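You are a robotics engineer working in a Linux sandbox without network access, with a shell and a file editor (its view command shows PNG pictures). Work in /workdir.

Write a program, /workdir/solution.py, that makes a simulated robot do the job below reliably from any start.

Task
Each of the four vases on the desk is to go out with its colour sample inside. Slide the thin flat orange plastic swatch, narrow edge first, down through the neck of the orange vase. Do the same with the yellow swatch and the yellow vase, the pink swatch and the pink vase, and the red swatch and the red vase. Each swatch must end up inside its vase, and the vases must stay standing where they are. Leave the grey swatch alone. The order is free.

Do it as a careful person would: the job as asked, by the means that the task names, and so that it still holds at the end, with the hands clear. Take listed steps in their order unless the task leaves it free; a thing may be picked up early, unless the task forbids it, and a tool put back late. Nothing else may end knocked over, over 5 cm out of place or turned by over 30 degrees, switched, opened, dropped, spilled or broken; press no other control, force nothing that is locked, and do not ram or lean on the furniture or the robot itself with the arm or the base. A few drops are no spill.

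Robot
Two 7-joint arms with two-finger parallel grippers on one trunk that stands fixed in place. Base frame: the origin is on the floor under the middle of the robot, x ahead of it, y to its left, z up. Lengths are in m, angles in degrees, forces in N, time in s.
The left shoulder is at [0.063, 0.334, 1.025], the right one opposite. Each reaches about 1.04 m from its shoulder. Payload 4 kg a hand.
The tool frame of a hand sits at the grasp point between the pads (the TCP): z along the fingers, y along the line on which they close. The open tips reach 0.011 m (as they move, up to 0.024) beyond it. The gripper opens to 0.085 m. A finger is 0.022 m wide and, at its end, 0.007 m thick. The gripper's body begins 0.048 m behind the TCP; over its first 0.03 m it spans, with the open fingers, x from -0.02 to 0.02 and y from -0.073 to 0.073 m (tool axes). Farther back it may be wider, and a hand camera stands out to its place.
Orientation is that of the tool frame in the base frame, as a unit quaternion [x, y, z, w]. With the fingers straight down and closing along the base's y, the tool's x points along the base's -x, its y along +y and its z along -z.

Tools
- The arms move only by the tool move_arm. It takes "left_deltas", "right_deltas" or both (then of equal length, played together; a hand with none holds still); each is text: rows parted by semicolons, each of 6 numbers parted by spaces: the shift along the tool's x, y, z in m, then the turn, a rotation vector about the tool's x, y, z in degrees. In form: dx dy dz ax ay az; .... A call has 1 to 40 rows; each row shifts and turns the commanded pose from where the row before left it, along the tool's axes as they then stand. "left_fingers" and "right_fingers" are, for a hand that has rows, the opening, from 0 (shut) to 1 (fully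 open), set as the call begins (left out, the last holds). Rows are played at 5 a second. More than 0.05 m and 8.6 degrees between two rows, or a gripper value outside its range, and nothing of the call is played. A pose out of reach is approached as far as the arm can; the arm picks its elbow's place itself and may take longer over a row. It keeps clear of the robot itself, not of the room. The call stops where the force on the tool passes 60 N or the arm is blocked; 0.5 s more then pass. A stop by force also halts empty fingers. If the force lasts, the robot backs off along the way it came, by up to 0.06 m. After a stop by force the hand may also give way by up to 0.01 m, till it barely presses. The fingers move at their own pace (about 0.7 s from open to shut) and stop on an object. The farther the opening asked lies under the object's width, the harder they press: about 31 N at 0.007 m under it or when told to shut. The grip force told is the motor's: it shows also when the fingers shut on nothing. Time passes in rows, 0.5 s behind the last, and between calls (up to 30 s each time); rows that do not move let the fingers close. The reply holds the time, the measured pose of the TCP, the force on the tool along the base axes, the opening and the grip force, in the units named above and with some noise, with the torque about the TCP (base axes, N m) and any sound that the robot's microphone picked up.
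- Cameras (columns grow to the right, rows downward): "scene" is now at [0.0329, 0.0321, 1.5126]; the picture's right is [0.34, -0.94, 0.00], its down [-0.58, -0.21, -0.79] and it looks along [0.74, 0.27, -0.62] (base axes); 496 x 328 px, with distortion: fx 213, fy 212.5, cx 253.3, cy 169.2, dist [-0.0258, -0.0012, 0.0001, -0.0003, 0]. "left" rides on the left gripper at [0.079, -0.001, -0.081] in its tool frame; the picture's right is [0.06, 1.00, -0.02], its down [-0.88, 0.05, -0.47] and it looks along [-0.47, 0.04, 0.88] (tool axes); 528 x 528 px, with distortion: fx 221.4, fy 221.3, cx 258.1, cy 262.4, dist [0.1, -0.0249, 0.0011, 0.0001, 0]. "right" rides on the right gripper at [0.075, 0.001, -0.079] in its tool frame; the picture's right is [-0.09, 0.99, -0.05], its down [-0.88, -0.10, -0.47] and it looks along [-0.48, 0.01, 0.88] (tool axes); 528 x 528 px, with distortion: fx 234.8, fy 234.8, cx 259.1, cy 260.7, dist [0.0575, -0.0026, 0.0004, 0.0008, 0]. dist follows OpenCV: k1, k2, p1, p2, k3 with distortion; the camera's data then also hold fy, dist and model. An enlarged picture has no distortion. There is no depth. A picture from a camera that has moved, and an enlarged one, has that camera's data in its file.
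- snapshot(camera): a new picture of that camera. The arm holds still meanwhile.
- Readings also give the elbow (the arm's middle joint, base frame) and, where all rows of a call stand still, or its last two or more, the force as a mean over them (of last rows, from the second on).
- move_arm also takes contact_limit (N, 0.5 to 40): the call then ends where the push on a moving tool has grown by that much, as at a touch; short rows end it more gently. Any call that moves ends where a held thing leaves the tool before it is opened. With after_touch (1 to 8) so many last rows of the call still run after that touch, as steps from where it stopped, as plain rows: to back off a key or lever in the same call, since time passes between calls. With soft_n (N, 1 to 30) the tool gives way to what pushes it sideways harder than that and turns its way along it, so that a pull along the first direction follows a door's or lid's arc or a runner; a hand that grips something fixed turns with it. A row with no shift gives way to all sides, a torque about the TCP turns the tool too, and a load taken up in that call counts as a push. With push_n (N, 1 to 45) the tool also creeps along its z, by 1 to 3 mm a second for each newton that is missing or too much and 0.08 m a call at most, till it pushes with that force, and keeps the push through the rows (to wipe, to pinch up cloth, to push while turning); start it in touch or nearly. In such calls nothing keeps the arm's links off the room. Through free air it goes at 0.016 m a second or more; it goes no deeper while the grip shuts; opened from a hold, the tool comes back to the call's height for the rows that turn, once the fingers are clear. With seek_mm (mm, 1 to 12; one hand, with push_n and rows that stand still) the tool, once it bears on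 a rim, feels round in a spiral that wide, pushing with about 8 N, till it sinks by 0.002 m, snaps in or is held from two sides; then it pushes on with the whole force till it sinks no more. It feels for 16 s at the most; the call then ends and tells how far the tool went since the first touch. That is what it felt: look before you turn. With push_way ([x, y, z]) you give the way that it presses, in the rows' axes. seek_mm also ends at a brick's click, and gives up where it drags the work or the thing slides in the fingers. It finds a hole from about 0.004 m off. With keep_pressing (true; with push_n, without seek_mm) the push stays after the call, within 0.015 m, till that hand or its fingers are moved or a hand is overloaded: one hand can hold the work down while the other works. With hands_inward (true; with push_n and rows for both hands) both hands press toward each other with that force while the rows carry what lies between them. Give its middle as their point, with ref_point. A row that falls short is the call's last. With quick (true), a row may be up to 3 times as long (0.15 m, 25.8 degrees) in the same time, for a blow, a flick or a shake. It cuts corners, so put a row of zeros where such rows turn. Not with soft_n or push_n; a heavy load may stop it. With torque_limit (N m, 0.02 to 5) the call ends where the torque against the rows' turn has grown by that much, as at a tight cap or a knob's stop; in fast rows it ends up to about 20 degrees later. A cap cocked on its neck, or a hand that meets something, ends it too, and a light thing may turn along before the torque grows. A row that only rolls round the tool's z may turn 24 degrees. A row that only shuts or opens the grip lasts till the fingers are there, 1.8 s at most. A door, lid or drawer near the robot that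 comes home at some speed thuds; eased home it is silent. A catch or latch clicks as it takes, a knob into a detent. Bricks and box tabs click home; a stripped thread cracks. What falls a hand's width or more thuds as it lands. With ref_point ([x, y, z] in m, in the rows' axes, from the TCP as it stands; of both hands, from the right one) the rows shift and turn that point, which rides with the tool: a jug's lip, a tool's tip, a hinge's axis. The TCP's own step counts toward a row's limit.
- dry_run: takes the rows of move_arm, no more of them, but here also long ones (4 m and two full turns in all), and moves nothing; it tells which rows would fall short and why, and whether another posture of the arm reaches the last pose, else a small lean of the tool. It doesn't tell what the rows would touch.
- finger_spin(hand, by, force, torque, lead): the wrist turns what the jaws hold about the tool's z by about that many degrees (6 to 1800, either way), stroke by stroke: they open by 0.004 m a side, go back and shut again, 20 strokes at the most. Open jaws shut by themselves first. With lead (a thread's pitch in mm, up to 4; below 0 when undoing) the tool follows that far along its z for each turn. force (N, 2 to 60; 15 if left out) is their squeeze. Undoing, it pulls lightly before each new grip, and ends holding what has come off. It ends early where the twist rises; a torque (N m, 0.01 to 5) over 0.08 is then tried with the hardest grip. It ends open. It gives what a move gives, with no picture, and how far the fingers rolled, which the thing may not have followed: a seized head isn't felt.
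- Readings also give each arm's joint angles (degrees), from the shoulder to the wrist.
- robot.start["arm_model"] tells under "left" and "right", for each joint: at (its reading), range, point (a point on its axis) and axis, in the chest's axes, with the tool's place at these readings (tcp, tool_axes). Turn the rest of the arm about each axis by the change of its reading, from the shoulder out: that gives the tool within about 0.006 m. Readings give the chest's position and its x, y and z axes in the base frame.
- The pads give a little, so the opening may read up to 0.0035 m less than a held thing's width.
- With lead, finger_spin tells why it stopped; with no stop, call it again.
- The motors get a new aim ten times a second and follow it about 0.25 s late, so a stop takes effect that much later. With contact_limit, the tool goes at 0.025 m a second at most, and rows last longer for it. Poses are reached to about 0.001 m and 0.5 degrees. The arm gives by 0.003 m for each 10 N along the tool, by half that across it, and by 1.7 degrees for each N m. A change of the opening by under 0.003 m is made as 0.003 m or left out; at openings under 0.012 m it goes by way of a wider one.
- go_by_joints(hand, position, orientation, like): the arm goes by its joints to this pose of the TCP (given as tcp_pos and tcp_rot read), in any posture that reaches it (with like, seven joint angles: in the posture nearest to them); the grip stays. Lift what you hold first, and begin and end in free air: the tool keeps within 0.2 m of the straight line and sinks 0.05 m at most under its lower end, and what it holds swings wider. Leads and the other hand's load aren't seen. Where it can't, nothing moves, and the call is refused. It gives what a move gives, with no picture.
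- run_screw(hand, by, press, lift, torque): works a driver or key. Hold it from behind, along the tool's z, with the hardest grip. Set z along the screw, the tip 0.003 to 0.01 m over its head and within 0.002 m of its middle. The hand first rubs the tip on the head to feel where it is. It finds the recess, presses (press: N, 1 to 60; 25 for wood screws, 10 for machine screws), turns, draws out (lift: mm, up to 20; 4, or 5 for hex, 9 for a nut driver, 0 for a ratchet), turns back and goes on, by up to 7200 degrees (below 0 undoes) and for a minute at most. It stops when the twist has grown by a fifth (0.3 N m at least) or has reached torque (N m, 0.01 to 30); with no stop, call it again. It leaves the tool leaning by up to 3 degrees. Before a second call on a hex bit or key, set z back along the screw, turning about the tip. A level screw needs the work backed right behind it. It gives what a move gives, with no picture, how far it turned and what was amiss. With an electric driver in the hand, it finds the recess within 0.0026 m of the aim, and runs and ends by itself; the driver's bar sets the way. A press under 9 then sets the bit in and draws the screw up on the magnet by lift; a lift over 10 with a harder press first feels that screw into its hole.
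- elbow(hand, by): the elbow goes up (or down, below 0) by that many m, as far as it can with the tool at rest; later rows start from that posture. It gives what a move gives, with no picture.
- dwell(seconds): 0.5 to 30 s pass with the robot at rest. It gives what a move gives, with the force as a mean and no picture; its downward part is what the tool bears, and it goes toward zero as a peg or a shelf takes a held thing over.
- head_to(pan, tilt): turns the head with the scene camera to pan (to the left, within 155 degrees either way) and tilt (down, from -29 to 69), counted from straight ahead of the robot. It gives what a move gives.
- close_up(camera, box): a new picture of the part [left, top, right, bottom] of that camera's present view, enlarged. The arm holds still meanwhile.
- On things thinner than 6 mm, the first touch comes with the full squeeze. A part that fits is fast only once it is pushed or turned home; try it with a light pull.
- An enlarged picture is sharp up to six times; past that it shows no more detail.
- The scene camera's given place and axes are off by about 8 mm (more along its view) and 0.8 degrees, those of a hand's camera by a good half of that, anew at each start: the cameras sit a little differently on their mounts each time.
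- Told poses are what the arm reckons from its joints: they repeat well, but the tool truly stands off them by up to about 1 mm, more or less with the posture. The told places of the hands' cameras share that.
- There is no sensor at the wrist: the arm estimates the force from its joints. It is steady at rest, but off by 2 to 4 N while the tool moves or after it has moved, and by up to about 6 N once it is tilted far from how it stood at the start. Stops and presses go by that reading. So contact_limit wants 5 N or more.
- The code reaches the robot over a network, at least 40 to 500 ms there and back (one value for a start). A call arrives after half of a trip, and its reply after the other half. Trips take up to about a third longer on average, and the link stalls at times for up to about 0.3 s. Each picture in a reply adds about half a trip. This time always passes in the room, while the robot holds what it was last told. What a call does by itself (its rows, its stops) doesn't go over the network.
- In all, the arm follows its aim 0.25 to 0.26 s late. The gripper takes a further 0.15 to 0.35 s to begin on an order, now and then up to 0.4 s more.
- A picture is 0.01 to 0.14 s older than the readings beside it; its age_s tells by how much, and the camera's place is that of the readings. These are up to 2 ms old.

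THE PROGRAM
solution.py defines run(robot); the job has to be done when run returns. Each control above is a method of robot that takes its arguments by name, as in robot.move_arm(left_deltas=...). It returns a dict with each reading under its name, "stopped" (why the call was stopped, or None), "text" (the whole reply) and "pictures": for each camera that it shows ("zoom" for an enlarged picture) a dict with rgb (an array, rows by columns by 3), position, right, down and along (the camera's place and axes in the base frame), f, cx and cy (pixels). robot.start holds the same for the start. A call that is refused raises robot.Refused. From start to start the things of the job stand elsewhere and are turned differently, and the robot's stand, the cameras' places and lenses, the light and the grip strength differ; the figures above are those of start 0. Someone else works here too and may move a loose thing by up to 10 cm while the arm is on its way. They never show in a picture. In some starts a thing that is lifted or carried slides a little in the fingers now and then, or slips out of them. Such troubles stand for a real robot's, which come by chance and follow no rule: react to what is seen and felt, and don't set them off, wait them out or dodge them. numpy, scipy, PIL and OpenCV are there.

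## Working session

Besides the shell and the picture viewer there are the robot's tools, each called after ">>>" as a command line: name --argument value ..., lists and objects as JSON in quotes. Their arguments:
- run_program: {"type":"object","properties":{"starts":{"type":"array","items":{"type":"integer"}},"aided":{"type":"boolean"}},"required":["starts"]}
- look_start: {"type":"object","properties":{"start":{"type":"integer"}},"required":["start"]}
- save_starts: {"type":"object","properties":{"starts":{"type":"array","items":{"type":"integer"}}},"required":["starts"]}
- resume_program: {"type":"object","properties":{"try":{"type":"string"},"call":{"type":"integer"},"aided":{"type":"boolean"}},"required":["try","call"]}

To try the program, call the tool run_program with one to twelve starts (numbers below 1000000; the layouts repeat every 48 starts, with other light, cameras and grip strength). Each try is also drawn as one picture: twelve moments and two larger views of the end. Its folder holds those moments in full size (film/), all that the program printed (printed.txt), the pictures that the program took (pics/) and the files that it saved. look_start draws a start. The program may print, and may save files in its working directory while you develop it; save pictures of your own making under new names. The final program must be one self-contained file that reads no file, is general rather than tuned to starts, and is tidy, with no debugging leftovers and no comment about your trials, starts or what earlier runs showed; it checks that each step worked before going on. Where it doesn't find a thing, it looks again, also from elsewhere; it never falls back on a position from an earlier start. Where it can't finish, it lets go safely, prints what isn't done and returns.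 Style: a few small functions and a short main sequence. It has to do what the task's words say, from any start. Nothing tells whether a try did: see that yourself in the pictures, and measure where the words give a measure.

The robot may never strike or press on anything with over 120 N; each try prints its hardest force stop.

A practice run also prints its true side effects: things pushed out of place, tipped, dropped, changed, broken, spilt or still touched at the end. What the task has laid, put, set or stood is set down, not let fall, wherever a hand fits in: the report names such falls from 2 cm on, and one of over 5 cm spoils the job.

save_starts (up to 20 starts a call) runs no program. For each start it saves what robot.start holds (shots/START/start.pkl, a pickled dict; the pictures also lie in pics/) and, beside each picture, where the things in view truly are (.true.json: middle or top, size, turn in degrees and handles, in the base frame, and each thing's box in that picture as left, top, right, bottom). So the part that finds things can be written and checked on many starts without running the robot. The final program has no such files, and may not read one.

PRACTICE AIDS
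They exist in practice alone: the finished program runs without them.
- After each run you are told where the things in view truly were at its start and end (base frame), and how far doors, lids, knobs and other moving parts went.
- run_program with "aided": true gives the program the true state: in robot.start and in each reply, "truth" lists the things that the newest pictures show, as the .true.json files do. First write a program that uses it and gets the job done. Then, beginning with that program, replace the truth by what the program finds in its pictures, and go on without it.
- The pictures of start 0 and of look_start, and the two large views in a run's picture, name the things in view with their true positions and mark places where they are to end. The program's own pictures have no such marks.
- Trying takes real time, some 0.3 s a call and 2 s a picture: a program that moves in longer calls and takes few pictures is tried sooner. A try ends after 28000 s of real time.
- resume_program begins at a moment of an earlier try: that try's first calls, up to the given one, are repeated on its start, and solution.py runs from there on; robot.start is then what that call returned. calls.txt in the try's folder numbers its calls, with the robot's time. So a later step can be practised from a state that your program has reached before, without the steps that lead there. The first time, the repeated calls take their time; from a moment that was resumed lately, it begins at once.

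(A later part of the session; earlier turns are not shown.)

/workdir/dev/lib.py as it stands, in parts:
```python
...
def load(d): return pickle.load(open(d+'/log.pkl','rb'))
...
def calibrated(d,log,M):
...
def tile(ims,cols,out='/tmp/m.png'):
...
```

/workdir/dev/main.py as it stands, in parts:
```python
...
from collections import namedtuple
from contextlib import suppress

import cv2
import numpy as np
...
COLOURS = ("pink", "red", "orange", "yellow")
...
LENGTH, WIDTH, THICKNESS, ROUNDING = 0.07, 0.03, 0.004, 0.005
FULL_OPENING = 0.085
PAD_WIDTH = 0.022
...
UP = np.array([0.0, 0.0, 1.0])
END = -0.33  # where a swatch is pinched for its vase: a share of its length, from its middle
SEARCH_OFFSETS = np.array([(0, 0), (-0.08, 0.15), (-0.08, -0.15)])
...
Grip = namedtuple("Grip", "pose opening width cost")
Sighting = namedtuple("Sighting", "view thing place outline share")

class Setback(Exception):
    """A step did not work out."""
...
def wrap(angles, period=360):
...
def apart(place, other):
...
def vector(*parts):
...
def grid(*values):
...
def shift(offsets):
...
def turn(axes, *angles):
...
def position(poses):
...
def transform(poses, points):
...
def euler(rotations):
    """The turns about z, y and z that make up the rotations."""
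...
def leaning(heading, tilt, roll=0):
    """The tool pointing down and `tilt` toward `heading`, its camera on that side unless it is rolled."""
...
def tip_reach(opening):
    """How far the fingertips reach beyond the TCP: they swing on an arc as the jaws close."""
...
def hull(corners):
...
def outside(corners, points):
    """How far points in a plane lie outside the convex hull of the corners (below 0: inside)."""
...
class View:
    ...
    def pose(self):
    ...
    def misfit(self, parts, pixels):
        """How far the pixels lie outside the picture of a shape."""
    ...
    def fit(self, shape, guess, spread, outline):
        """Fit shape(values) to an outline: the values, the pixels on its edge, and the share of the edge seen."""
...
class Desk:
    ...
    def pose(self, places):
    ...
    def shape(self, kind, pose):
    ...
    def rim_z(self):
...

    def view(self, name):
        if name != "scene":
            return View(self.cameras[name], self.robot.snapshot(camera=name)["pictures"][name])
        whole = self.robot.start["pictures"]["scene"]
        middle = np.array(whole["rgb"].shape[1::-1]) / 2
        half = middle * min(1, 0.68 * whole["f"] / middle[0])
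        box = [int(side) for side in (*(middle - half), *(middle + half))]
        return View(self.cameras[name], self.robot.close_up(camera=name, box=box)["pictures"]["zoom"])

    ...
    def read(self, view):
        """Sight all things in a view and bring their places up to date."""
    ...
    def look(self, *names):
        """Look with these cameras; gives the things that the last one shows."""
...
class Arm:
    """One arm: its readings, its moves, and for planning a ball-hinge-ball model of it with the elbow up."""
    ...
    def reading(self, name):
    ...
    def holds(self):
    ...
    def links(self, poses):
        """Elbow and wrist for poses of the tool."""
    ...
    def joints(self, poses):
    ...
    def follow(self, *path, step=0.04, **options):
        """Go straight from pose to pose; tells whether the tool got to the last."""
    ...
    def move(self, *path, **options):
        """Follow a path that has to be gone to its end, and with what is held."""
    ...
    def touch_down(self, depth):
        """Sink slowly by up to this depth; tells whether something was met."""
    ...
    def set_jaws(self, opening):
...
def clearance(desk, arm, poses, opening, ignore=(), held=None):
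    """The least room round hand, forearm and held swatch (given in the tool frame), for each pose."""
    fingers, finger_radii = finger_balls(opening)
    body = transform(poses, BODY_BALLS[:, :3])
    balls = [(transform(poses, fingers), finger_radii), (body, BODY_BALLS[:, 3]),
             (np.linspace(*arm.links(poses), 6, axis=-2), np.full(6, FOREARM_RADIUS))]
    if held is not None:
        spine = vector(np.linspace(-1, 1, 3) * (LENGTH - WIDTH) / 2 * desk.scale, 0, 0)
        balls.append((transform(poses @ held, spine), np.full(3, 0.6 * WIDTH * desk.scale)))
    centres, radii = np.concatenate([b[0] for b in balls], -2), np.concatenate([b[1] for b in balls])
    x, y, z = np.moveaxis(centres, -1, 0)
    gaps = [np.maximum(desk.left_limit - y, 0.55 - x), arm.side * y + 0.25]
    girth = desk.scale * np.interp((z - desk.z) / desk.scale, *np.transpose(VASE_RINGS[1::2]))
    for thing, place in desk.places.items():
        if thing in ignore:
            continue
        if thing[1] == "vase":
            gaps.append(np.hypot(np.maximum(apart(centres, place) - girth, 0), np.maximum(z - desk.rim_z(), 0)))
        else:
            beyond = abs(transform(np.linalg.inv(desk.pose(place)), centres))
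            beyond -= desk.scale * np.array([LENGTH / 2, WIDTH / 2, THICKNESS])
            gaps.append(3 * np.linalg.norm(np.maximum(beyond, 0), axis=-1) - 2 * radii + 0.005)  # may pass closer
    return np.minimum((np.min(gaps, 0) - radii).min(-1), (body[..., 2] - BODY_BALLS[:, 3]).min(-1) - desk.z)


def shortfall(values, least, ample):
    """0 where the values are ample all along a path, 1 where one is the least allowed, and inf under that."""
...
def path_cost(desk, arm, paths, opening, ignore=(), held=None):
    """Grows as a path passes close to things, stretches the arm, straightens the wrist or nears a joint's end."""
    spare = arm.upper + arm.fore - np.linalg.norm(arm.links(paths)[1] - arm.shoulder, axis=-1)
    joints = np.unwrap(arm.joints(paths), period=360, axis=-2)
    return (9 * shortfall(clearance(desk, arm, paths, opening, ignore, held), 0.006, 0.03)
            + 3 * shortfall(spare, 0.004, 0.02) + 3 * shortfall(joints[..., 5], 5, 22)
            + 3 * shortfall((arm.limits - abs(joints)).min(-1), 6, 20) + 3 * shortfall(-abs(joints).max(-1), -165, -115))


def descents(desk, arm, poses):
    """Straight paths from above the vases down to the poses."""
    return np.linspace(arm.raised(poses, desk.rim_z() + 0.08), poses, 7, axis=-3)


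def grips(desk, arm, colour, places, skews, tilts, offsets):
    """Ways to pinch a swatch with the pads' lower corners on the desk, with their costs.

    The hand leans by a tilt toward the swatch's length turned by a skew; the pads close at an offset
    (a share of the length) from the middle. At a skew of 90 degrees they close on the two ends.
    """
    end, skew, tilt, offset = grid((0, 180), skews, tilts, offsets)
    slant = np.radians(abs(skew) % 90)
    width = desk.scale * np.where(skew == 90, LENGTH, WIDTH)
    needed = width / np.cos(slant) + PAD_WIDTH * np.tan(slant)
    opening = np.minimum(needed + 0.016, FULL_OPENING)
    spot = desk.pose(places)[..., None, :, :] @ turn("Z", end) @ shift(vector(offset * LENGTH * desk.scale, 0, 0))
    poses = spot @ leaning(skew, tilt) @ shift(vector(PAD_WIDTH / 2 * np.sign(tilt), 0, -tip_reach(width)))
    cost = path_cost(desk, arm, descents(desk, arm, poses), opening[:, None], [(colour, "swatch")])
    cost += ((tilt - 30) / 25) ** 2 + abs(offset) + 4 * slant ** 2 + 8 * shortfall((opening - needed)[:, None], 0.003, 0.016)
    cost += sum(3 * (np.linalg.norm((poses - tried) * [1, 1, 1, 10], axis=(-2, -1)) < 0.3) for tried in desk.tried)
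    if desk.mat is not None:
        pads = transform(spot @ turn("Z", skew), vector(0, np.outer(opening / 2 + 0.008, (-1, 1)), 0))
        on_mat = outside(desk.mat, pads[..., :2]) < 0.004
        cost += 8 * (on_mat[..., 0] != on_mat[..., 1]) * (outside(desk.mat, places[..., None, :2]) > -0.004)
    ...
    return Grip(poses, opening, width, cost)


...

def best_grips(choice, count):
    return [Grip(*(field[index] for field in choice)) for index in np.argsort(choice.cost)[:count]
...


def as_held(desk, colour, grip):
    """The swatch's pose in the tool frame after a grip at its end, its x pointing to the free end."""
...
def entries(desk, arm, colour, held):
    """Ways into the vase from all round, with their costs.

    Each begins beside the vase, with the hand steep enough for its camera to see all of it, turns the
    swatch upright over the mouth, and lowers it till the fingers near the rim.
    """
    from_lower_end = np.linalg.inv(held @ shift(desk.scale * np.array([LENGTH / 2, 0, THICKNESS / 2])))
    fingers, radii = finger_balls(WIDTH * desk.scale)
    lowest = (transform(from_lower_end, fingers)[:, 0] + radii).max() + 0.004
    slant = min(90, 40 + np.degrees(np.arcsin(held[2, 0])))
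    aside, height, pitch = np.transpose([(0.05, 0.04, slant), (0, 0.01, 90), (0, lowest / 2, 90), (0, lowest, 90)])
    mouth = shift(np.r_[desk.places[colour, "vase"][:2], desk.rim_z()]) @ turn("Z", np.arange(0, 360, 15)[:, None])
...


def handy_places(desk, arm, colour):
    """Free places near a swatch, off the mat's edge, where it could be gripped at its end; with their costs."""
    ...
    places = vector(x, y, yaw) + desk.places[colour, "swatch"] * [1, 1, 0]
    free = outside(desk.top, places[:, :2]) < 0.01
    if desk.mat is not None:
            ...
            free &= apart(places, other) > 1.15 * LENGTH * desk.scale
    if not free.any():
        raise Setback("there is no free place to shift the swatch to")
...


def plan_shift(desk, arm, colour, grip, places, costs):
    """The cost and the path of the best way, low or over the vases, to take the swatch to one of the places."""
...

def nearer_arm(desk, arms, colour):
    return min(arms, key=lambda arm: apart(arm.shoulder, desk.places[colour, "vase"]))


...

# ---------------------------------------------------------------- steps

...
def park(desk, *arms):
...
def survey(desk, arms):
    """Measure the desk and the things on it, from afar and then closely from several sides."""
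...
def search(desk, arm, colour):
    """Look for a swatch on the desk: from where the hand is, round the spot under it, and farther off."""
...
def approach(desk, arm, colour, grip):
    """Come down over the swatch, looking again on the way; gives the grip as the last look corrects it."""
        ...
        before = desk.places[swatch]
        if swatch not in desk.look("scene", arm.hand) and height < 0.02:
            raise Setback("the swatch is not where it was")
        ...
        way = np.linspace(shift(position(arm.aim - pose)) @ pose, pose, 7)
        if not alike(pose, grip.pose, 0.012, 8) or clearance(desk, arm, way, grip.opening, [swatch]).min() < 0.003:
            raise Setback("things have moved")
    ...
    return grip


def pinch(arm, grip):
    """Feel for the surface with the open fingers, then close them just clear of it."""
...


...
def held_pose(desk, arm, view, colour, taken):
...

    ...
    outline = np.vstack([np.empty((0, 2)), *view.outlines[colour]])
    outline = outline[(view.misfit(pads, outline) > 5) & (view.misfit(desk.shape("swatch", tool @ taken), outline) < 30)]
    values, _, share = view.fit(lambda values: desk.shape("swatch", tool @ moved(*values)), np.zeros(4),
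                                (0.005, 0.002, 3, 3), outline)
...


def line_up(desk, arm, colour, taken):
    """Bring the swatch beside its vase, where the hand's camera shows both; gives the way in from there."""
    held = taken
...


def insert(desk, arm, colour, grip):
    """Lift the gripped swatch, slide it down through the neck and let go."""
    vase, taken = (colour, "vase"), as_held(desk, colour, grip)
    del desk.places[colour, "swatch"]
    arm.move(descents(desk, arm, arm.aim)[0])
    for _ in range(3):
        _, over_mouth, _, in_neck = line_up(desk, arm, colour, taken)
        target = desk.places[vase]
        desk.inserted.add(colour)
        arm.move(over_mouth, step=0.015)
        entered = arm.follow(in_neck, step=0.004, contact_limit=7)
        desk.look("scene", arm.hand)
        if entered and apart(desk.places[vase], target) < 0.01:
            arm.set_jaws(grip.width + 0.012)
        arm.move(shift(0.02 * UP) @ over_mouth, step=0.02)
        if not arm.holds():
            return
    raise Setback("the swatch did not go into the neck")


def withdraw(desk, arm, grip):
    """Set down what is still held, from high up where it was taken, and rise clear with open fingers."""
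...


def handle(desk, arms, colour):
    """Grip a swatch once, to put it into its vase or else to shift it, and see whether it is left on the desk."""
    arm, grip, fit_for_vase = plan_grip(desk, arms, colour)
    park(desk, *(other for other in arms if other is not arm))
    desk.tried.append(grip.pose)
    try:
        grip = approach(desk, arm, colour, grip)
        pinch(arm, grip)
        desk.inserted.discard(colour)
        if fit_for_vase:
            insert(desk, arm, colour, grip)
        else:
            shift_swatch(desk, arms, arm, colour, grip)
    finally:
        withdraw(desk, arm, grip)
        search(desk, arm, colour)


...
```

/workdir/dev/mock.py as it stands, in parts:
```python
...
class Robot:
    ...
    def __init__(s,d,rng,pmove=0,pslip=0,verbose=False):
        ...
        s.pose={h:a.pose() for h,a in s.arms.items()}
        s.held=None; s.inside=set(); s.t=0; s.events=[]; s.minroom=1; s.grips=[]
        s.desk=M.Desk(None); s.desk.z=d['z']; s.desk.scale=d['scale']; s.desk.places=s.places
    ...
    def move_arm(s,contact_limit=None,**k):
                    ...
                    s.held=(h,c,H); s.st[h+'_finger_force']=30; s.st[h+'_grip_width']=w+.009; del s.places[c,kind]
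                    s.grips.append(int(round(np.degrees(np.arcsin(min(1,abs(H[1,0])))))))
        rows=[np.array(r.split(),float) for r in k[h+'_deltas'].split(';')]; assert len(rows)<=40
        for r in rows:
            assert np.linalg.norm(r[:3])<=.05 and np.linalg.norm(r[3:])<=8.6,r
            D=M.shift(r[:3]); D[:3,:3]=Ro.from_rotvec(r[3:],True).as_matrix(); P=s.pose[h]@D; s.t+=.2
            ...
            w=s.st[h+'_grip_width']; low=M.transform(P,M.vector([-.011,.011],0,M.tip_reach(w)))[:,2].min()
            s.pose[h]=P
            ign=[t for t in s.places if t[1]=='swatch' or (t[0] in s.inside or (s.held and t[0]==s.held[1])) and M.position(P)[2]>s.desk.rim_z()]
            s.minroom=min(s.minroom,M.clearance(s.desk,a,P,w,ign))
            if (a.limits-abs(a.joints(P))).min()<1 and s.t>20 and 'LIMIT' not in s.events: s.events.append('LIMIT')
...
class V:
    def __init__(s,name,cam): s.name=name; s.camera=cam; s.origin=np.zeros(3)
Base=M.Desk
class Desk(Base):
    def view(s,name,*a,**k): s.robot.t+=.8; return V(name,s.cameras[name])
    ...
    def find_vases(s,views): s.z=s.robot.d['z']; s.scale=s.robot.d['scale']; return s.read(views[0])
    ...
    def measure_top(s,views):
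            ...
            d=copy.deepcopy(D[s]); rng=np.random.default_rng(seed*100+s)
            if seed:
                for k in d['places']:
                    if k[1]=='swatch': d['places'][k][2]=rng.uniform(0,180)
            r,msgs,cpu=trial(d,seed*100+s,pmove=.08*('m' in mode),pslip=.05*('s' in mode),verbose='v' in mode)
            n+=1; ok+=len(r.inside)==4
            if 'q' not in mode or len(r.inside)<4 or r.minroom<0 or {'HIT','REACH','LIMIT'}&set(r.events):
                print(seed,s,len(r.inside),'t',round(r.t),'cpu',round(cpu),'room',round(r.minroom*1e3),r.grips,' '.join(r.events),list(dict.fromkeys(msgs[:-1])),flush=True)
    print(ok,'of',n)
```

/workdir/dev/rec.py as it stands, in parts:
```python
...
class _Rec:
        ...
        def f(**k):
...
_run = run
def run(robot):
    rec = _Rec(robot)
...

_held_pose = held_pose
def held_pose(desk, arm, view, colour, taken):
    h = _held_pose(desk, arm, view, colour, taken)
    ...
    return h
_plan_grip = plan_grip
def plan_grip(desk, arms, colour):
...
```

```bash
cd /workdir && cp dev/main.py dev/main_v2b.py && python3 - <<'EOF'
s=open('dev/main.py').read()
def sub(a,b,new):
    global s
    i=s.index(a); j=s.index(b,i); s=s[:i]+new+s[j:]
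def rep(a,b):
    global s
    assert s.count(a)==1,a
    s=s.replace(a,b)
rep('from contextlib import suppress\n','from contextlib import suppress\nfrom functools import partial\n')
rep('''Sighting = namedtuple''','''Plan = namedtuple("Plan", "cost arm grip action")
Sighting = namedtuple''')
rep('''    def view(self, name):''','''    def off_swatch(self, places, points):
        """How far points are from a swatch that lies at these places."""
        local = transform(np.linalg.inv(self.pose(places)), points)
        return np.linalg.norm((abs(local) - self.scale * np.array([LENGTH / 2, WIDTH / 2, THICKNESS])).clip(0), axis=-1)

    def off_mat(self, points):
        return np.full(points.shape[:-1], np.inf) if self.mat is None else outside(self.mat, points[..., :2])

    def others(self, thing):
        return np.array([place for other, place in self.places.items() if other != thing])

    def view(self, name):''')
sub('''        else:
            beyond = abs(''','''    return np.minimum((np.min(gaps''','''        else:
            gaps.append(3 * desk.off_swatch(place, centres) - 2 * radii + 0.005)  # a swatch may be passed more closely
''')
sub('def grips(desk','def best_grips','''def on_corner(heading, tilt, opening):
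    """The leaning tool with the lower corners of its pads at the origin's height, one on each side of it."""
    return leaning(heading, tilt) @ shift(vector(PAD_WIDTH / 2 * np.sign(tilt), 0, -tip_reach(opening)))


def repeat_cost(desk, poses):
    return sum(3 * (np.linalg.norm((poses - tried) * [1, 1, 1, 10], axis=(-2, -1)) < 0.3) for tried in desk.tried)


def grips(desk, arm, colour, places, skews, tilts, offsets):
    """Ways to pinch a swatch with the pads' lower corners on the desk, with their costs.

    The hand leans by a tilt toward the swatch's length turned by a skew; the pads close at an offset
    (a share of the length) from the middle. At a skew of 90 degrees they close on the two ends.
    """
    end, skew, tilt, offset = grid((0, 180), skews, tilts, offsets)
    on_edge = abs(offset) < np.interp(abs(skew), (0, 18, 35), (0.4, 0.2, 0.05))
    end, skew, tilt, offset = end[on_edge], skew[on_edge], tilt[on_edge], offset[on_edge]
    slant = np.radians(abs(skew) % 90)
    width = desk.scale * np.where(skew == 90, LENGTH, WIDTH)
    needed = width / np.cos(slant) + PAD_WIDTH * np.tan(slant)
    opening = np.minimum(needed + 0.016, FULL_OPENING)
    spot = desk.pose(places)[..., None, :, :] @ turn("Z", end) @ shift(vector(offset * LENGTH * desk.scale, 0, 0))
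    spot = spot @ turn("Z", skew) @ shift(vector(-THICKNESS * np.sign(tilt), 0, 0))
    poses = spot @ on_corner(0, tilt, width)
    pads_on_mat = desk.off_mat(transform(spot, vector(0, np.outer(opening / 2 + 0.008, (-1, 1)), 0))) < 0.004
    uneven = (pads_on_mat[..., 0] != pads_on_mat[..., 1]) & (desk.off_mat(places[..., None, :]) > -0.004)
    cost = (path_cost(desk, arm, descents(desk, arm, poses), opening[:, None], [(colour, "swatch")])
            + 8 * shortfall((opening - needed)[:, None], 0.003, 0.016) + 8 * uneven + repeat_cost(desk, poses)
            + ((tilt - 30) / 25) ** 2 + abs(offset) + 6 * slant ** 2)
    return Grip(poses, opening, width, cost)


def end_grips(desk, arm, colour, places):
    """Grips at one end, from which the swatch can be hung upright."""
    return grips(desk, arm, colour, places, [0], np.arange(15, 56, 5), [END])


def shifting_grips(desk, arm, colour, place):
    return grips(desk, arm, colour, place, (-50, -35, -18, 0, 18, 35, 50, 90), np.arange(-25, 56, 5),
                 np.linspace(-0.3, 0.3, 5))


''')
rep('END = -0.33 ','END = -0.28 ')
sub('''    Each begins beside the vase''','''    """
    from_lower_end''','''    Each begins over the vase, with the hand steep enough for its camera to see all of it, turns the
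    swatch upright in front of the mouth, and lowers it till the fingers near the rim.
''')
rep('[(0.05, 0.04, slant), (0, 0.01, 90)','[(0.01, 0.05, slant), (0, 0.01, 90)')
sub('''    free = outside(desk.top, places[:, :2]) < 0.01''','''    if not free.any():''','''    free = ((outside(desk.top, places[:, :2]) < 0.01) & (abs(desk.off_mat(places)) > 0.55 * LENGTH * desk.scale)
            & (apart(places[:, None], desk.others((colour, "swatch"))).min(1) > 1.15 * LENGTH * desk.scale))
''')
sub('def nearer_arm(','# ---------------------------------------------------------------- steps','''def insertions(desk, arms, colour):
    for arm in arms:
        for grip in best_grips(end_grips(desk, arm, colour, desk.places[colour, "swatch"]), 5):
            yield Plan(grip.cost + entries(desk, arm, colour, as_held(desk, colour, grip))[1].min(), arm, grip, insert)


def shifts(desk, arms, colour):
    nearer = min(arms, key=lambda arm: apart(arm.shoulder, desk.places[colour, "vase"]))
    handy = handy_places(desk, nearer, colour)
    for arm in arms:
        for grip in best_grips(shifting_grips(desk, arm, colour, desk.places[colour, "swatch"]), 12):
            cost = 3 + grip.cost + plan_shift(desk, arm, colour, grip, *handy)[0] / 3
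            yield Plan(cost, arm, grip, partial(shift_swatch, handy_for=nearer))


def pushes(desk, arms, colour):
    """Pushes of the shut fingertips against the middle of an edge, to where the swatch is easier to grip."""
    swatch = (colour, "swatch")
    place, others = desk.places[swatch], position(desk.pose(desk.others(swatch)))
    heading, tilt = grid(np.arange(-105, 106, 15), np.arange(-20, 51, 5))
    for side, distance in itertools.product(range(4), (0.025, 0.05, 0.08)):
        way = turn("Z", place[2] + 90 * side)[:3, 0]
        track = np.linspace(place, place + distance * way, 5)
        spot = position(desk.pose(place)) - (desk.scale * (LENGTH, WIDTH)[side % 2] / 2 + 0.016) * way
        gaps = desk.off_swatch(track, others)
        if (gaps < np.minimum(0.04 * desk.scale, gaps[0] - 0.002)).any():
            continue
        over_edge = (desk.off_mat(spot) < 0.004) != (desk.off_mat(place) < 0)
        blocked = desk.off_mat(place) > 0 and desk.off_mat(track[-1]) < min(0.03, desk.off_mat(place))
        stroke = (distance + 0.008) * way
        poses = shift(spot) @ on_corner(heading, tilt, 0)
        paths = np.concatenate([descents(desk, arm, shift(share * stroke) @ poses) for share in (0, 0.5, 1)], 1)
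        costs = path_cost(desk, arm, paths, 0, [swatch]) + repeat_cost(desk, poses) + ((tilt - 25) / 25) ** 2
        outlook = min(shifting_grips(desk, arm, colour, track[-1]).cost.min(), 30 - 50 * gaps[-1].min())
        yield Plan(7 + costs.min() + outlook / 2 + 8 * over_edge + 8 * blocked, arm,
                   Grip(poses[np.argmin(costs)], 0, 0, costs.min()), partial(push_swatch, stroke=stroke))


def make_plan(desk, arms, colour):
    """The best next thing to do with a swatch: insert it if that is easy, else make it easier."""
    plans = [Plan(np.inf, None, None, None)]
    for options, good_enough in ((insertions, 6), (shifts, 9), (pushes, 1000)):
        plans += options(desk, arms, colour)
        best = min(plans, key=lambda plan: plan.cost)
        if best.cost < good_enough:
            return best
    raise Setback("the swatch can't be reached where it lies")


'''.replace('''    for side, distance in itertools.product(range(4), (0.025''','''    for arm, side, distance in itertools.product(arms, range(4), (0.025'''))
rep('''        if swatch not in desk.look("scene", arm.hand) and height < 0.02:''','''        if swatch not in desk.look("scene", arm.hand) and height < 0.02 and grip.opening:''')
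sub('def pinch(arm','def held_pose','''def feel_for_desk(arm, grip):
    """Sink till the fingers touch, then rise so far that they will be just clear at the grip's width."""
    arm.move(shift(0.008 * UP) @ grip.pose)
    if not arm.touch_down(0.03):
        raise Setback("the desk was not felt")
    growth = (tip_reach(grip.width) - tip_reach(arm.reading("grip_width"))) * -grip.pose[2, 2]
    arm.move(shift((position(arm.aim - grip.pose)[2] + growth + 0.0006) * UP) @ grip.pose)


def pinch(desk, arm, colour, grip):
    arm.set_jaws(grip.width - 0.009)
    if not arm.holds():
        raise Setback("the fingers missed the swatch")
    desk.inserted.discard(colour)


def push_swatch(desk, arm, colour, grip, stroke):
    if not arm.follow(shift(stroke) @ arm.aim, step=0.005, contact_limit=15):
        raise Setback("the swatch could not be pushed all the way")


def shift_swatch(desk, arm, colour, grip, handy_for):
    """Carry the swatch to just over a place where an arm can grip it at its end."""
    pinch(desk, arm, colour, grip)
    desk.look(arm.hand)
    cost, path = plan_shift(desk, arm, colour, grip, *handy_places(desk, handy_for, colour))
    if np.isinf(cost):
        raise Setback("there is no way to a handy place")
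    arm.move(*path, step=0.02)


''')
sub('''    outline = outline[(view.misfit(pads''','''    values, _, share = view.fit(lambda values: desk.shape("swatch", tool @ moved''','''    foreign = pads + desk.shape("vase", desk.pose(desk.places[colour, "vase"]))
    outline = outline[(view.misfit(foreign, outline) > 5) & (view.misfit(desk.shape("swatch", tool @ taken), outline) < 30)]
''')
rep('"""Bring the swatch beside its vase,','"""Bring the swatch over its vase,')
sub('def insert(desk','def withdraw','''def insert(desk, arm, colour, grip):
    """Lift the swatch, slide it down through the neck and let go."""
    vase, taken = (colour, "vase"), as_held(desk, colour, grip)
    pinch(desk, arm, colour, grip)
    del desk.places[colour, "swatch"]
    arm.move(descents(desk, arm, arm.aim)[0])
    for _ in range(3):
        _, over_mouth, _, in_neck = line_up(desk, arm, colour, taken)
        target = desk.places[vase]
        arm.move(over_mouth, step=0.015)
        entered = arm.follow(in_neck, step=0.004, contact_limit=7)
        desk.look("scene", arm.hand)
        if entered and apart(desk.places[vase], target) < 0.01:
            arm.set_jaws(grip.width + 0.012)
        arm.move(shift(0.02 * UP) @ over_mouth, step=0.02)
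        if not arm.holds():
            return
    raise Setback("the swatch did not go into the neck")


''')
sub('def handle(desk','def run(','''def handle(desk, arms, colour):
    """Insert a swatch or else move it to a better place, and see whether and where it is left on the desk."""
    _, arm, grip, action = make_plan(desk, arms, colour)
    park(desk, *(other for other in arms if other is not arm))
    desk.tried.append(grip.pose)
    try:
        grip = approach(desk, arm, colour, grip)
        feel_for_desk(arm, grip)
        action(desk, arm, colour, grip)
    finally:
        if position(arm.aim)[2] > desk.rim_z() and apart(position(arm.aim), desk.places[colour, "vase"]) < 0.04:
            desk.inserted.add(colour)
        withdraw(desk, arm, grip)
        search(desk, arm, colour)


''')
open('dev/main.py','w').write(s)
m=open('dev/mock.py').read()
m=m.replace('''            s.pose[h]=P
            ign=''','''            if w<.002 and low<s.d['z']+.004:
                tips=M.transform(P,M.vector([-.011,.011],0,M.tip_reach(w))); tip=tips[np.argmin(tips[:,2])]
                for t in s.places:
                    if t[1]=='swatch' and s.desk.off_swatch(s.places[t],tip[None])[0]<.008:
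                        s.places[t]=s.places[t]+M.position(P-s.pose[h])*[1,1,0]
                        if s.grips[-1:]!=['P']: s.grips.append('P')
            s.pose[h]=P
            ign=''')
open('dev/mock.py','w').write(m)
r=open('dev/rec.py').read()
r=r[:r.index('_plan_grip = plan_grip')]+'''_make_plan = make_plan
def make_plan(desk, arms, colour):
    cost, arm, g, action = p = _make_plan(desk, arms, colour)
    e = euler(g.pose[:3, :3]); pl = desk.places[colour, 'swatch']
    print('PLAN', colour, arm.hand, getattr(action, 'func', action).__name__, *np.round(pl[:2], 3), round(wrap(pl[2], 180)), 'cost', round(float(cost), 1), 'heading', round(e[0]), 'skew', round(wrap(e[0] - pl[2], 180)), 'tilt', round(180 - e[1]) * (1 if abs(e[2]) > 90 else -1))
    return p
'''
open('dev/rec.py','w').write(r)
EOF
cat > dev/mkdesks.py <<'EOF'
import sys,time; sys.path.insert(0,'dev')
from lib import *
import main as M
out=pickle.load(open('dev/desks.pkl','rb'))
for d in sorted(glob.glob('runs/0[1-9]*')):
    s=int(d.split('start')[1])%48
    if s in out or not os.path.exists(d+'/log.pkl'): continue
    log=load(d); desk=calibrated(d,log,M)
    st={k:v for k,v in log[0][2].items() if k not in('pictures','truth')}
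    out[s]=dict(start=st,places=desk.places,z=desk.z,scale=desk.scale,mat=desk.mat); print(s,len(desk.places))
pickle.dump(out,open('dev/desks.pkl','wb'))
EOF
export OMP_NUM_THREADS=1; python3 dev/mkdesks.py; (python3 dev/mock.py - [0] > /tmp/a.txt 2>&1 & python3 dev/mock.py q [1] > /tmp/b.txt 2>&1; wait); cat /tmp/a.txt /tmp/b.txt | cut -c1-220
```

```text
1 9
2 9
4 9
5 9
0 17 4 t 290 cpu 1 room 20 [0, 0, 0, 0] in in in in []
0 0 4 t 357 cpu 8 room 21 [0, 0, 0, 0, 90, 0] in in in in []
0 10 4 t 350 cpu 6 room 17 [0, 0, 0, 0, 0, 0] in in in in []
0 12 4 t 397 cpu 17 room 14 [90, 0, 90, 0, 0, 0, 0] in in in in []
0 13 4 t 293 cpu 1 room 34 [0, 0, 0, 0] in in in in []
0 14 3 t 456 cpu 68 room 6 [0, 'P', 0, 0, 0, 0, 'P'] in in in ["red: the swatch can't be reached where it lies"]
0 18 4 t 392 cpu 12 room 15 [18, 0, 18, 0, 0, 0, 0] in in in in []
0 20 4 t 326 cpu 4 room 27 [0, 0, 0, 0, 0] in in in in []
0 22 4 t 395 cpu 12 room 8 [0, 0, 0, 18, 0, 35, 0] in in in in []
0 24 4 t 329 cpu 3 room 21 [0, 0, 0, 0, 0] in in in in []
0 28 4 t 390 cpu 12 room 6 [90, 0, 90, 0, 90, 0, 0] in in in in []
0 3 4 t 318 cpu 9 room 11 [0, 0, 0, 0, 0] in in in in []
0 8 4 t 364 cpu 6 room 20 [0, 90, 0, 0, 90, 0] in in in in []
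0 1 4 t 353 cpu 6 room 25 [18, 0, 0, 0, 0, 0] in in in in []
0 2 4 t 321 cpu 5 room 14 [90, 0, 0, 0, 0] in in in in []
0 4 4 t 357 cpu 12 room 9 [50, 0, 0, 0, 0, 0] in in in in []
0 5 3 t 264 cpu 72 room 23 [0, 0, 18, 0] in in in ["red: the swatch can't be reached where it lies"]
15 of 17
1 14 3 t 296 cpu 70 room 17 [0, 35, 0, 'P', 0] in in in ["red: the swatch can't be reached where it lies"]
1 5 1 t 577 cpu 181 room 8 ['P', 35, 0, 'P'] in ['orange: the arm has no clear way', 'yellow: the arm has no clear way', 'Stopped: the arm has no clear way']
15 of 17
```

```bash
cd /workdir && cat > /tmp/w.py <<'EOF'
import sys; sys.path.insert(0,'dev')
from mock import *
D=pickle.load(open('dev/desks.pkl','rb'))
for s in (14,5):
    d=D[s]; print(s,'z',round(d['z'],3),'scale',round(d['scale'],3),{k[0][0]+k[1][0]:v.round(3).tolist() for k,v in d['places'].items()},d['mat'].round(2).tolist())
    r=Robot(d,None); desk=Desk(r); desk.find_vases([V('left',None)]); desk.places=dict(d['places']); desk.measure_top(None); arm=M.Arm(r,'left')
    sw=('red','swatch'); g=M.shifting_grips(desk,arm,'red',desk.places[sw]); P=M.descents(desk,arm,g.pose)
    spare=(arm.upper+arm.fore-np.linalg.norm(arm.links(P)[1]-arm.shoulder,axis=-1)).min(-1)
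    keep=dict(desk.places); lim=desk.left_limit; cl={}
    desk.places={}; cl['limit']=M.clearance(desk,arm,P,g.opening[:,None]).min(-1); desk.left_limit=9
    for k in keep:
        if k!=sw and k[0] in('red','pink'): desk.places={k:keep[k]}; cl[k[0][0]+k[1][0]]=M.clearance(desk,arm,P,g.opening[:,None]).min(-1)
    tot=np.min([spare,*cl.values(),g.opening-g.width],0)
    for i in np.argsort(-tot)[:6]: print(M.euler(g.pose[i,:3,:3]).round(),'open',round(g.opening[i]*1e3),'spare',round(spare[i]*1e3),{k:round(v[i]*1e3) for k,v in cl.items()},g.cost[i])
EOF
OMP_NUM_THREADS=1 python3 /tmp/w.py; OMP_NUM_THREADS=1 python3 dev/show.py 011 14:7 14:10 14:12 14:14 5:7 5:10 5:12 5:14
```

```text
14 z 0.813 scale 1.139 {'pv': [0.678, 0.273, 98.802], 'rv': [0.703, 0.489, 187.721], 'ov': [0.731, -0.24, 147.156], 'yv': [0.602, -0.01, 87.173], 'ps': [0.829, 0.395, 1.179], 'rs': [0.81, 0.496, 69.636], 'os': [0.828, -0.149, 6.85], 'gs': [0.853, 0.132, 2.441], 'ys': [0.793, -0.331, 144.316]} [[0.7599999904632568, 0.6100000143051147], [0.7900000214576721, -0.029999999329447746], [1.149999976158142, -0.009999999776482582], [1.1200000047683716, 0.6200000047683716]]
[ 35. 165. 180.] open 73 spare 20 {'limit': 60, 'pv': 60, 'rv': 2, 'ps': 60} inf
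[ 35. 170. 180.] open 73 spare 5 {'limit': 61, 'pv': 61, 'rv': 0, 'ps': 61} inf
[-20. 170. 180.] open 85 spare 0 {'limit': 50, 'pv': 50, 'rv': -2, 'ps': 50} inf
[ 20. 170. 180.] open 85 spare 8 {'limit': 61, 'pv': 61, 'rv': -3, 'ps': 61} inf
[ 35. 160. 180.] open 73 spare 20 {'limit': 58, 'pv': 58, 'rv': -4, 'ps': 58} inf
[ 52. 160. 180.] open 59 spare 20 {'limit': 58, 'pv': 58, 'rv': -4, 'ps': 58} inf
5 z 0.711 scale 0.976 {'pv': [0.749, 0.091, -5.818], 'rv': [0.775, 0.285, 111.063], 'ov': [0.698, -0.379, -15.283], 'yv': [0.688, -0.174, -2.597], 'ps': [0.899, 0.21, 3.196], 'os': [0.848, -0.313, 175.452], 'gs': [0.887, -0.053, 174.842], 'rs': [0.883, 0.265, 163.312], 'ys': [0.802, -0.421, 35.942]} [[0.800000011920929, -0.1899999976158142], [1.1299999952316284, -0.2199999988079071], [1.190000057220459, 0.3499999940395355], [0.8500000238418579, 0.3799999952316284]]
[ 18. 160. 180.] open 67 spare 7 {'limit': 59, 'pv': 59, 'rv': 6, 'ps': 14} 13.029622796961771
[  1. 160. 180.] open 54 spare 6 {'limit': 59, 'pv': 59, 'rv': 4, 'ps': 15} inf
[-35. 155. 180.] open 54 spare 13 {'limit': 56, 'pv': 56, 'rv': 3, 'ps': 28} inf
[-17. 160. 180.] open 45 spare 4 {'limit': 59, 'pv': 59, 'rv': 1, 'ps': 25} inf
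[-17. 155. 180.] open 45 spare 20 {'limit': 56, 'pv': 56, 'rv': 1, 'ps': 22} inf
[-35. 160. 180.] open 54 spare 0 {'limit': 59, 'pv': 59, 'rv': 1, 'ps': 31} inf
```

View /tmp/m.png

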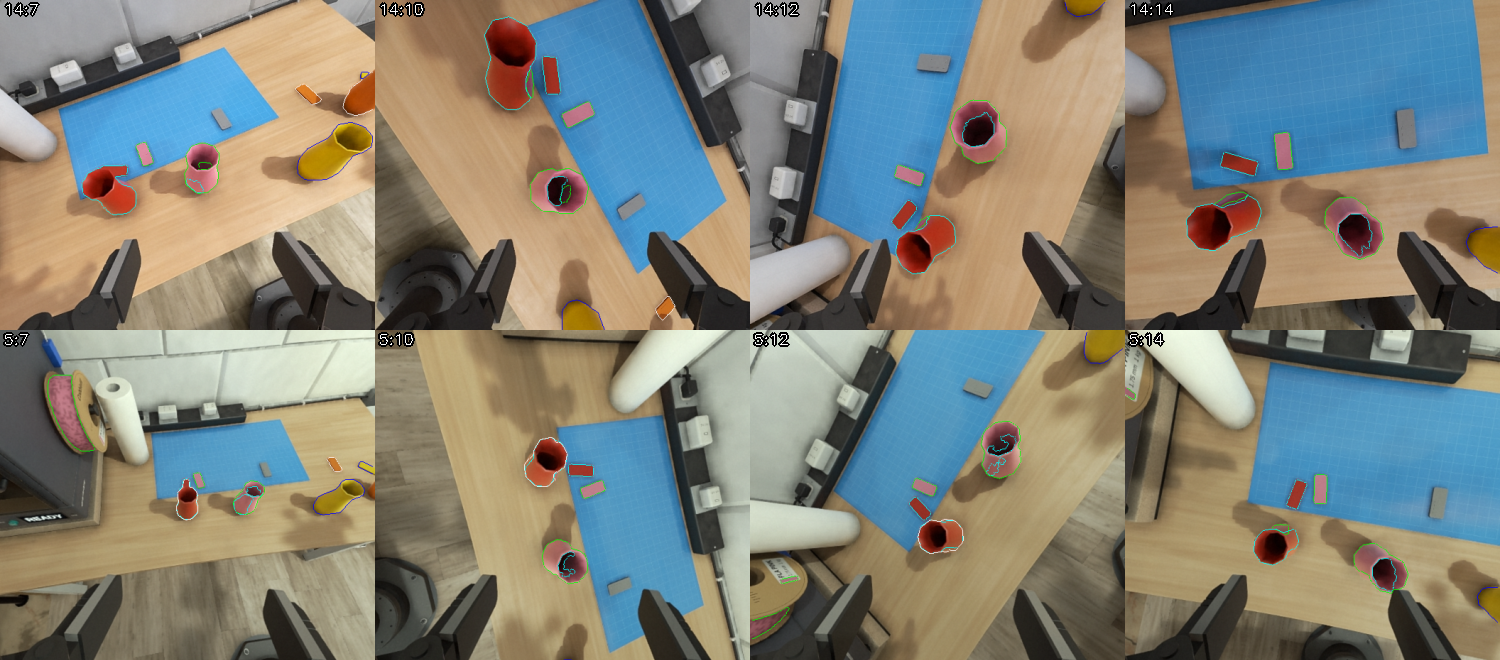

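```bash
cd /workdir && cat > dev/ed.py <<'EOF'
class Ed:
    def __init__(s,p='dev/main.py'): s.p=p; s.s=open(p).read()
    def __enter__(s): return s
    def __exit__(s,t,*a):
        if t is None: open(s.p,'w').write(s.s)
    def sub(s,a,b,new):
        i=s.s.index(a); j=s.s.index(b,i); s.s=s.s[:i]+new+s.s[j:]
    def rep(s,a,b):
        assert s.s.count(a)==1,(s.s.count(a),a)
        s.s=s.s.replace(a,b)
EOF
PYTHONPATH=dev python3 - <<'EOF'
from ed import Ed
with Ed() as e:
    e.sub('''    return (9 * shortfall(clearance(''','''def descents''','''    room = clearance(desk, arm, paths, opening, ignore, held)
    return (12 * shortfall(room, 0, 0.03) + 12 * shortfall(room, 0, 0.01)
            + 3 * shortfall(spare, 0.004, 0.02) + 3 * shortfall(joints[..., 5], 5, 22)
            + 3 * shortfall((arm.limits - abs(joints)).min(-1), 6, 20) + 3 * shortfall(-abs(joints).max(-1), -165, -115))


''')
    e.rep('''(-50, -35, -18, 0, 18, 35, 50, 90), np.arange(-25, 56, 5),
                 np.linspace(-0.3, 0.3, 5))''','''(*range(-50, 51, 10), 90), np.arange(-24, 55, 3), np.linspace(-0.32, 0.32, 5))''')
    e.rep('(0, 18, 35), (0.4, 0.2, 0.05)','(0, 40), (0.35, 0.05)')
    e.rep('[swatch]).min() < 0.003:','[swatch]).min() < 0:')
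with Ed('dev/mock.py') as e:
    e.sub('''            if seed:
''','''            r,msgs,cpu''','''            P=d['places']; sc=d['scale']; D0=M.Base0(None); D0.scale=sc
            if seed:
                for k in P:
                    for _ in range(99):
                        p=np.r_[P[k][:2]+rng.uniform(-.025,.025,2),rng.uniform(0,180)]
                        if all(M.apart(p,o)>{'vv':.13,'ss':.075}.get(k[1][0]+j[1][0],.095)*max(sc,1) for j,o in P.items() if j!=k) and p[0]<.91 and (k[1]=='vase' or abs(M.outside(d['mat'],p[:2]))>.03): P[k]=p; break
            if 'n' in mode:
                for c in M.COLOURS:
                    for _ in range(999):
                        a=rng.uniform(0,6.28); p=np.r_[P[c,'vase'][:2]+rng.uniform(.04,.09)*np.array([np.cos(a),np.sin(a)]),rng.uniform(0,180)]
                        if all(D0.off_swatch(p,np.array([[*o[:2],0]]))[0]>(.029 if j[1]=='vase' else .04)*sc for j,o in P.items() if j!=(c,'swatch')): P[c,'swatch']=p; break
''')
    e.rep('Base=M.Desk\n','Base=M.Base0=M.Desk\n')
    e.rep("s.grips.append(int(round","s.grips.append(c[0]+str(round")
    e.rep("if s.grips[-1:]!=['P']: s.grips.append('P')","if not pushed: s.grips.append(t[0][0]+'P'); pushed=1")
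    e.rep("        for r in rows:\n","        pushed=0\n        for r in rows:\n")
    e.rep("r.grips,' '.join(r.events)","*r.grips,'|',' '.join(x for x in r.events if x!='in')")
EOF
export OMP_NUM_THREADS=1; (python3 dev/mock.py - [0,1] [14,5,4,12,22] > /tmp/a.txt 2>&1 & timeout 550 python3 dev/mock.py n [0] [0,1,2,3,4,5,13] > /tmp/b.txt 2>&1; wait); cat /tmp/a.txt /tmp/b.txt | cut -c1-260
```

```text
0 14 4 t 420 cpu 26 room 8 p0 rP r10 r0 o0 o0 y0 y0 |  []
0 5 4 t 363 cpu 14 room 5 p0 r20 r0 o0 y0 y0 |  []
0 4 4 t 357 cpu 9 room 15 p50 p0 r0 r0 o0 y0 |  []
0 12 4 t 394 cpu 20 room 13 p90 p0 r90 r0 o0 y0 y0 |  []
0 22 4 t 364 cpu 12 room 9 p0 r0 r0 o0 y20 y0 |  []
1 14 4 t 390 cpu 11 room 23 p0 r0 r0 o20 o0 y0 y0 |  []
1 5 4 t 330 cpu 4 room 10 p0 r0 r0 o0 y0 |  []
1 4 4 t 357 cpu 6 room 15 p0 r0 o0 o0 y90 y0 |  []
1 12 4 t 383 cpu 9 room 16 p0 r10 r0 o90 o0 y0 y0 |  []
1 22 4 t 380 cpu 18 room 7 p0 r0 o90 o0 yP yP y0 |  []
10 of 10
0 0 4 t 400 cpu 22 room 7 p0 p0 r0 o10 o0 y90 y0 |  []
0 1 3 t 311 cpu 115 room 10 p0 o90 o0 y90 y0 |  ["red: the swatch can't be reached where it lies"]
0 2 2 t 595 cpu 224 room 2 pP rP rP rP rP o0 y0 rP rP rP rP rP rP rP rP rP rP rP rP |  ["pink: the swatch can't be reached where it lies"]
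```

```bash
cd /workdir && cat > dev/near.py <<'EOF'
"""One swatch dropped near a vase: can it be brought in? Draws the failures."""
import sys; sys.path.insert(0,'dev')
from mock import *
import cv2
from lib import tile
D=pickle.load(open('dev/desks.pkl','rb')); ims=[]; res=[]
for seed in eval(sys.argv[1]):
    rng=np.random.default_rng(seed); s=list(D)[rng.integers(17)]; d=copy.deepcopy(D[s]); P=d['places']; sc=d['scale']; c=M.COLOURS[seed%4]
    D0=Base(None); D0.scale=sc
    while 1:
        a=rng.uniform(0,6.28); p=np.r_[P[c,'vase'][:2]+rng.uniform(.04,.11)*np.array([np.cos(a),np.sin(a)]),rng.uniform(0,180)]
        if all(D0.off_swatch(p,np.array([[*o[:2],0]]))[0]>(.029 if j[1]=='vase' else .04)*sc for j,o in P.items() if j!=(c,'swatch')): P[c,'swatch']=p; break
    M.Desk=Base; r=Robot(d,rng); M.held_pose=held_pose; desk=Desk(r); arms=[M.Arm(r,'left'),M.Arm(r,'right')]; M.survey(desk,arms); t0=time.time(); msg=[]; track=[p]
    for _ in range(7):
        if (c,'swatch') not in desk.places: break
        try: M.handle(desk,arms,c)
        except M.Setback as e:
            msg.append(str(e))
            if 'reached' in str(e): break
        if (c,'swatch') in r.places: track.append(r.places[c,'swatch'])
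    res.append(len(r.grips) if r.inside else 0)
    if not r.inside or r.minroom<-.002 or len(r.grips)>4:
        print(seed,s,bool(r.inside),'dist',round(M.apart(p,P[c,'vase'])*1e3),'cpu',round(time.time()-t0),'room',round(r.minroom*1e3),*r.grips,set(msg),flush=True)
        im=np.full((300,300,3),255,np.uint8); o=P[c,'vase'][:2]; px=lambda q:np.int32(150-(np.atleast_2d(q)[:,:2]-o)[:,::-1]*600)
        cv2.polylines(im,[px(d['mat'])],1,(0,0,255)); cv2.line(im,*px(np.array([o,min(arms,key=lambda a:M.apart(a.shoulder,o)).shoulder[:2]])),(200,200,200))
        for k,q in P.items():
            for part in desk.shape(k[1],desk.pose(q)): cv2.polylines(im,[px(M.hull(part[:,:2]))],1,(0,0,0))
        for i,q in enumerate(track): cv2.polylines(im,[px(M.hull(desk.shape('swatch',desk.pose(q))[0][:,:2]))],1,(0,160,0) if i else (255,0,0))
        cv2.putText(im,f'{seed} {c} {o.round(2)} z{d["z"]:.2f}',(3,14),0,.45,(0,0,0)); im[-1]=im[:,-1]=0; ims.append(im)
print(np.bincount(res))
if ims: tile(ims[:15],5,sys.argv[2] if len(sys.argv)>2 else '/tmp/m.png')
EOF
export OMP_NUM_THREADS=1; (timeout 570 python3 dev/near.py "range(0,28)" /tmp/m1.png > /tmp/a.txt 2>&1 & timeout 570 python3 dev/near.py "range(28,56)" /tmp/m2.png > /tmp/b.txt 2>&1; wait); cat /tmp/a.txt /tmp/b.txt | cut -c1-200; python3 -c "
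import cv2,numpy as np; cv2.imwrite('/tmp/m.png',np.vstack([cv2.imread(f'/tmp/m{i}.png') for i in (1,2)]))"
```

```text
0 2 False dist 43 cpu 7 room 183 {"the swatch can't be reached where it lies"}
4 8 True dist 108 cpu 0 room -48 p0 set()
6 20 True dist 66 cpu 7 room -6 o50 o0 set()
8 8 True dist 67 cpu 0 room -48 p0 set()
25 22 False dist 55 cpu 5 room 148 {"the swatch can't be reached where it lies"}
[ 2 14 10  2]
31 24 True dist 87 cpu 0 room -52 y0 set()
37 10 False dist 45 cpu 59 room 0 rP rP rP rP rP rP rP set()
43 22 False dist 56 cpu 61 room 8 yP yP yP yP yP yP yP set()
52 5 True dist 76 cpu 0 room -14 p0 set()
54 14 False dist 72 cpu 17 room 18 oP {"the swatch can't be reached where it lies"}
[ 3 15  9  1]
```

View /tmp/m.png

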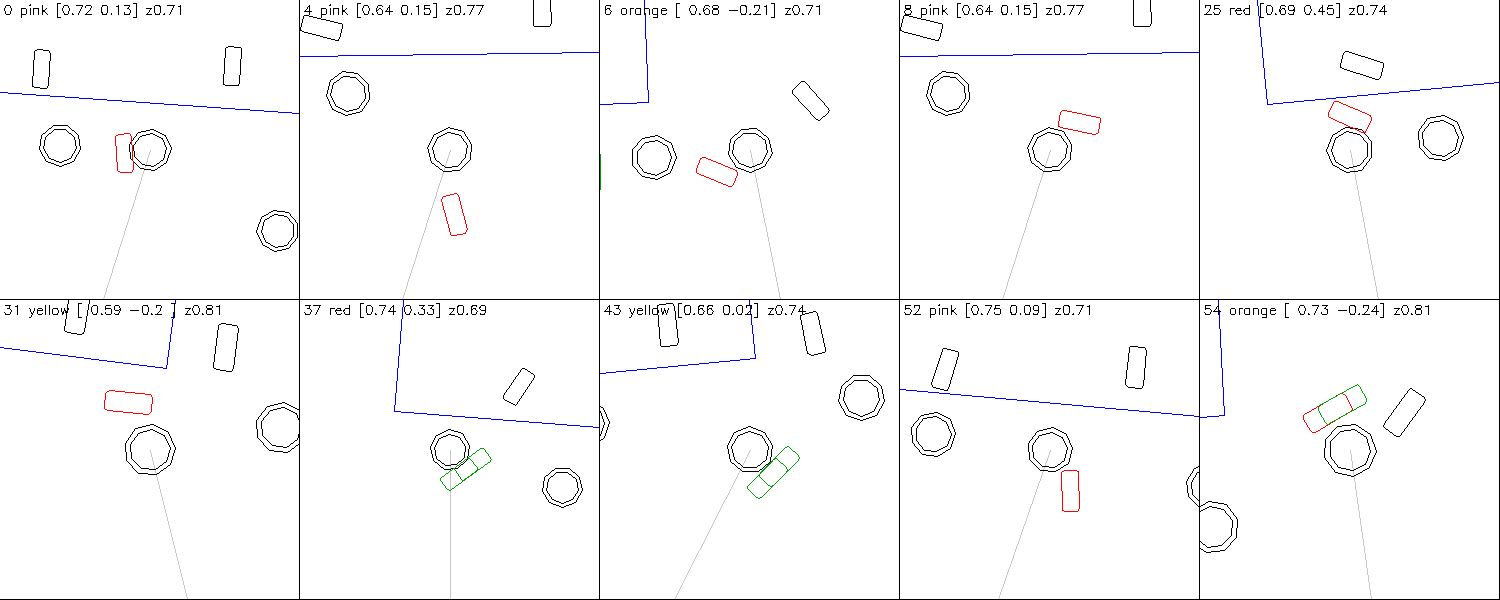

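```bash
cd /workdir && PYTHONPATH=dev python3 - <<'EOF'
from ed import Ed
with Ed('dev/mock.py') as e:
    e.rep("            s.minroom=min(s.minroom,M.clearance(s.desk,a,P,w,ign))","""            room=M.clearance(s.desk,a,P,w,ign)
            if room<min(s.minroom,-.002):
                import traceback
                s.where=[f.name for f in traceback.extract_stack()[-6:-2]],M.position(P),M.euler(P[:3,:3]).round(),[t for t in s.places if M.clearance(s.desk,a,P,w,ign+[t])>room]
            s.minroom=min(s.minroom,room)""")
    e.rep("s.held=None; s.inside","s.where=''; s.held=None; s.inside")
    e.rep("list(dict.fromkeys(msgs[:-1])),","list(dict.fromkeys(msgs[:-1])),r.where,")
with Ed('dev/near.py') as e: e.rep("set(msg),","set(msg),r.where,")
EOF
OMP_NUM_THREADS=1 python3 dev/near.py [4,6,8,31,52] /tmp/m1.png | cut -c1-250
```

```text
4 8 True dist 108 cpu 0 room -48 p0 set() (['search', 'views_of', 'travel', 'move'], array([0.466, 0.161, 1.095]), array([ -30.,  150., -140.]), [])
6 20 True dist 66 cpu 8 room -6 o50 o0 set() (['<module>', 'handle', 'feel_for_desk', 'touch_down'], array([ 0.649, -0.152,  0.721]), array([-63., 165.,   0.]), [('yellow', 'vase')])
8 8 True dist 67 cpu 0 room -48 p0 set() (['search', 'views_of', 'travel', 'move'], array([0.466, 0.161, 1.095]), array([ -30.,  150., -140.]), [])
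31 24 True dist 87 cpu 0 room -52 y0 set() (['search', 'views_of', 'travel', 'move'], array([ 0.409, -0.164,  1.129]), array([ 30., 150., 140.]), [])
52 5 True dist 76 cpu 0 room -14 p0 set() (['search', 'views_of', 'travel', 'move'], array([0.583, 0.127, 1.031]), array([ -30.,  150., -140.]), [])
[0 4 1]
```

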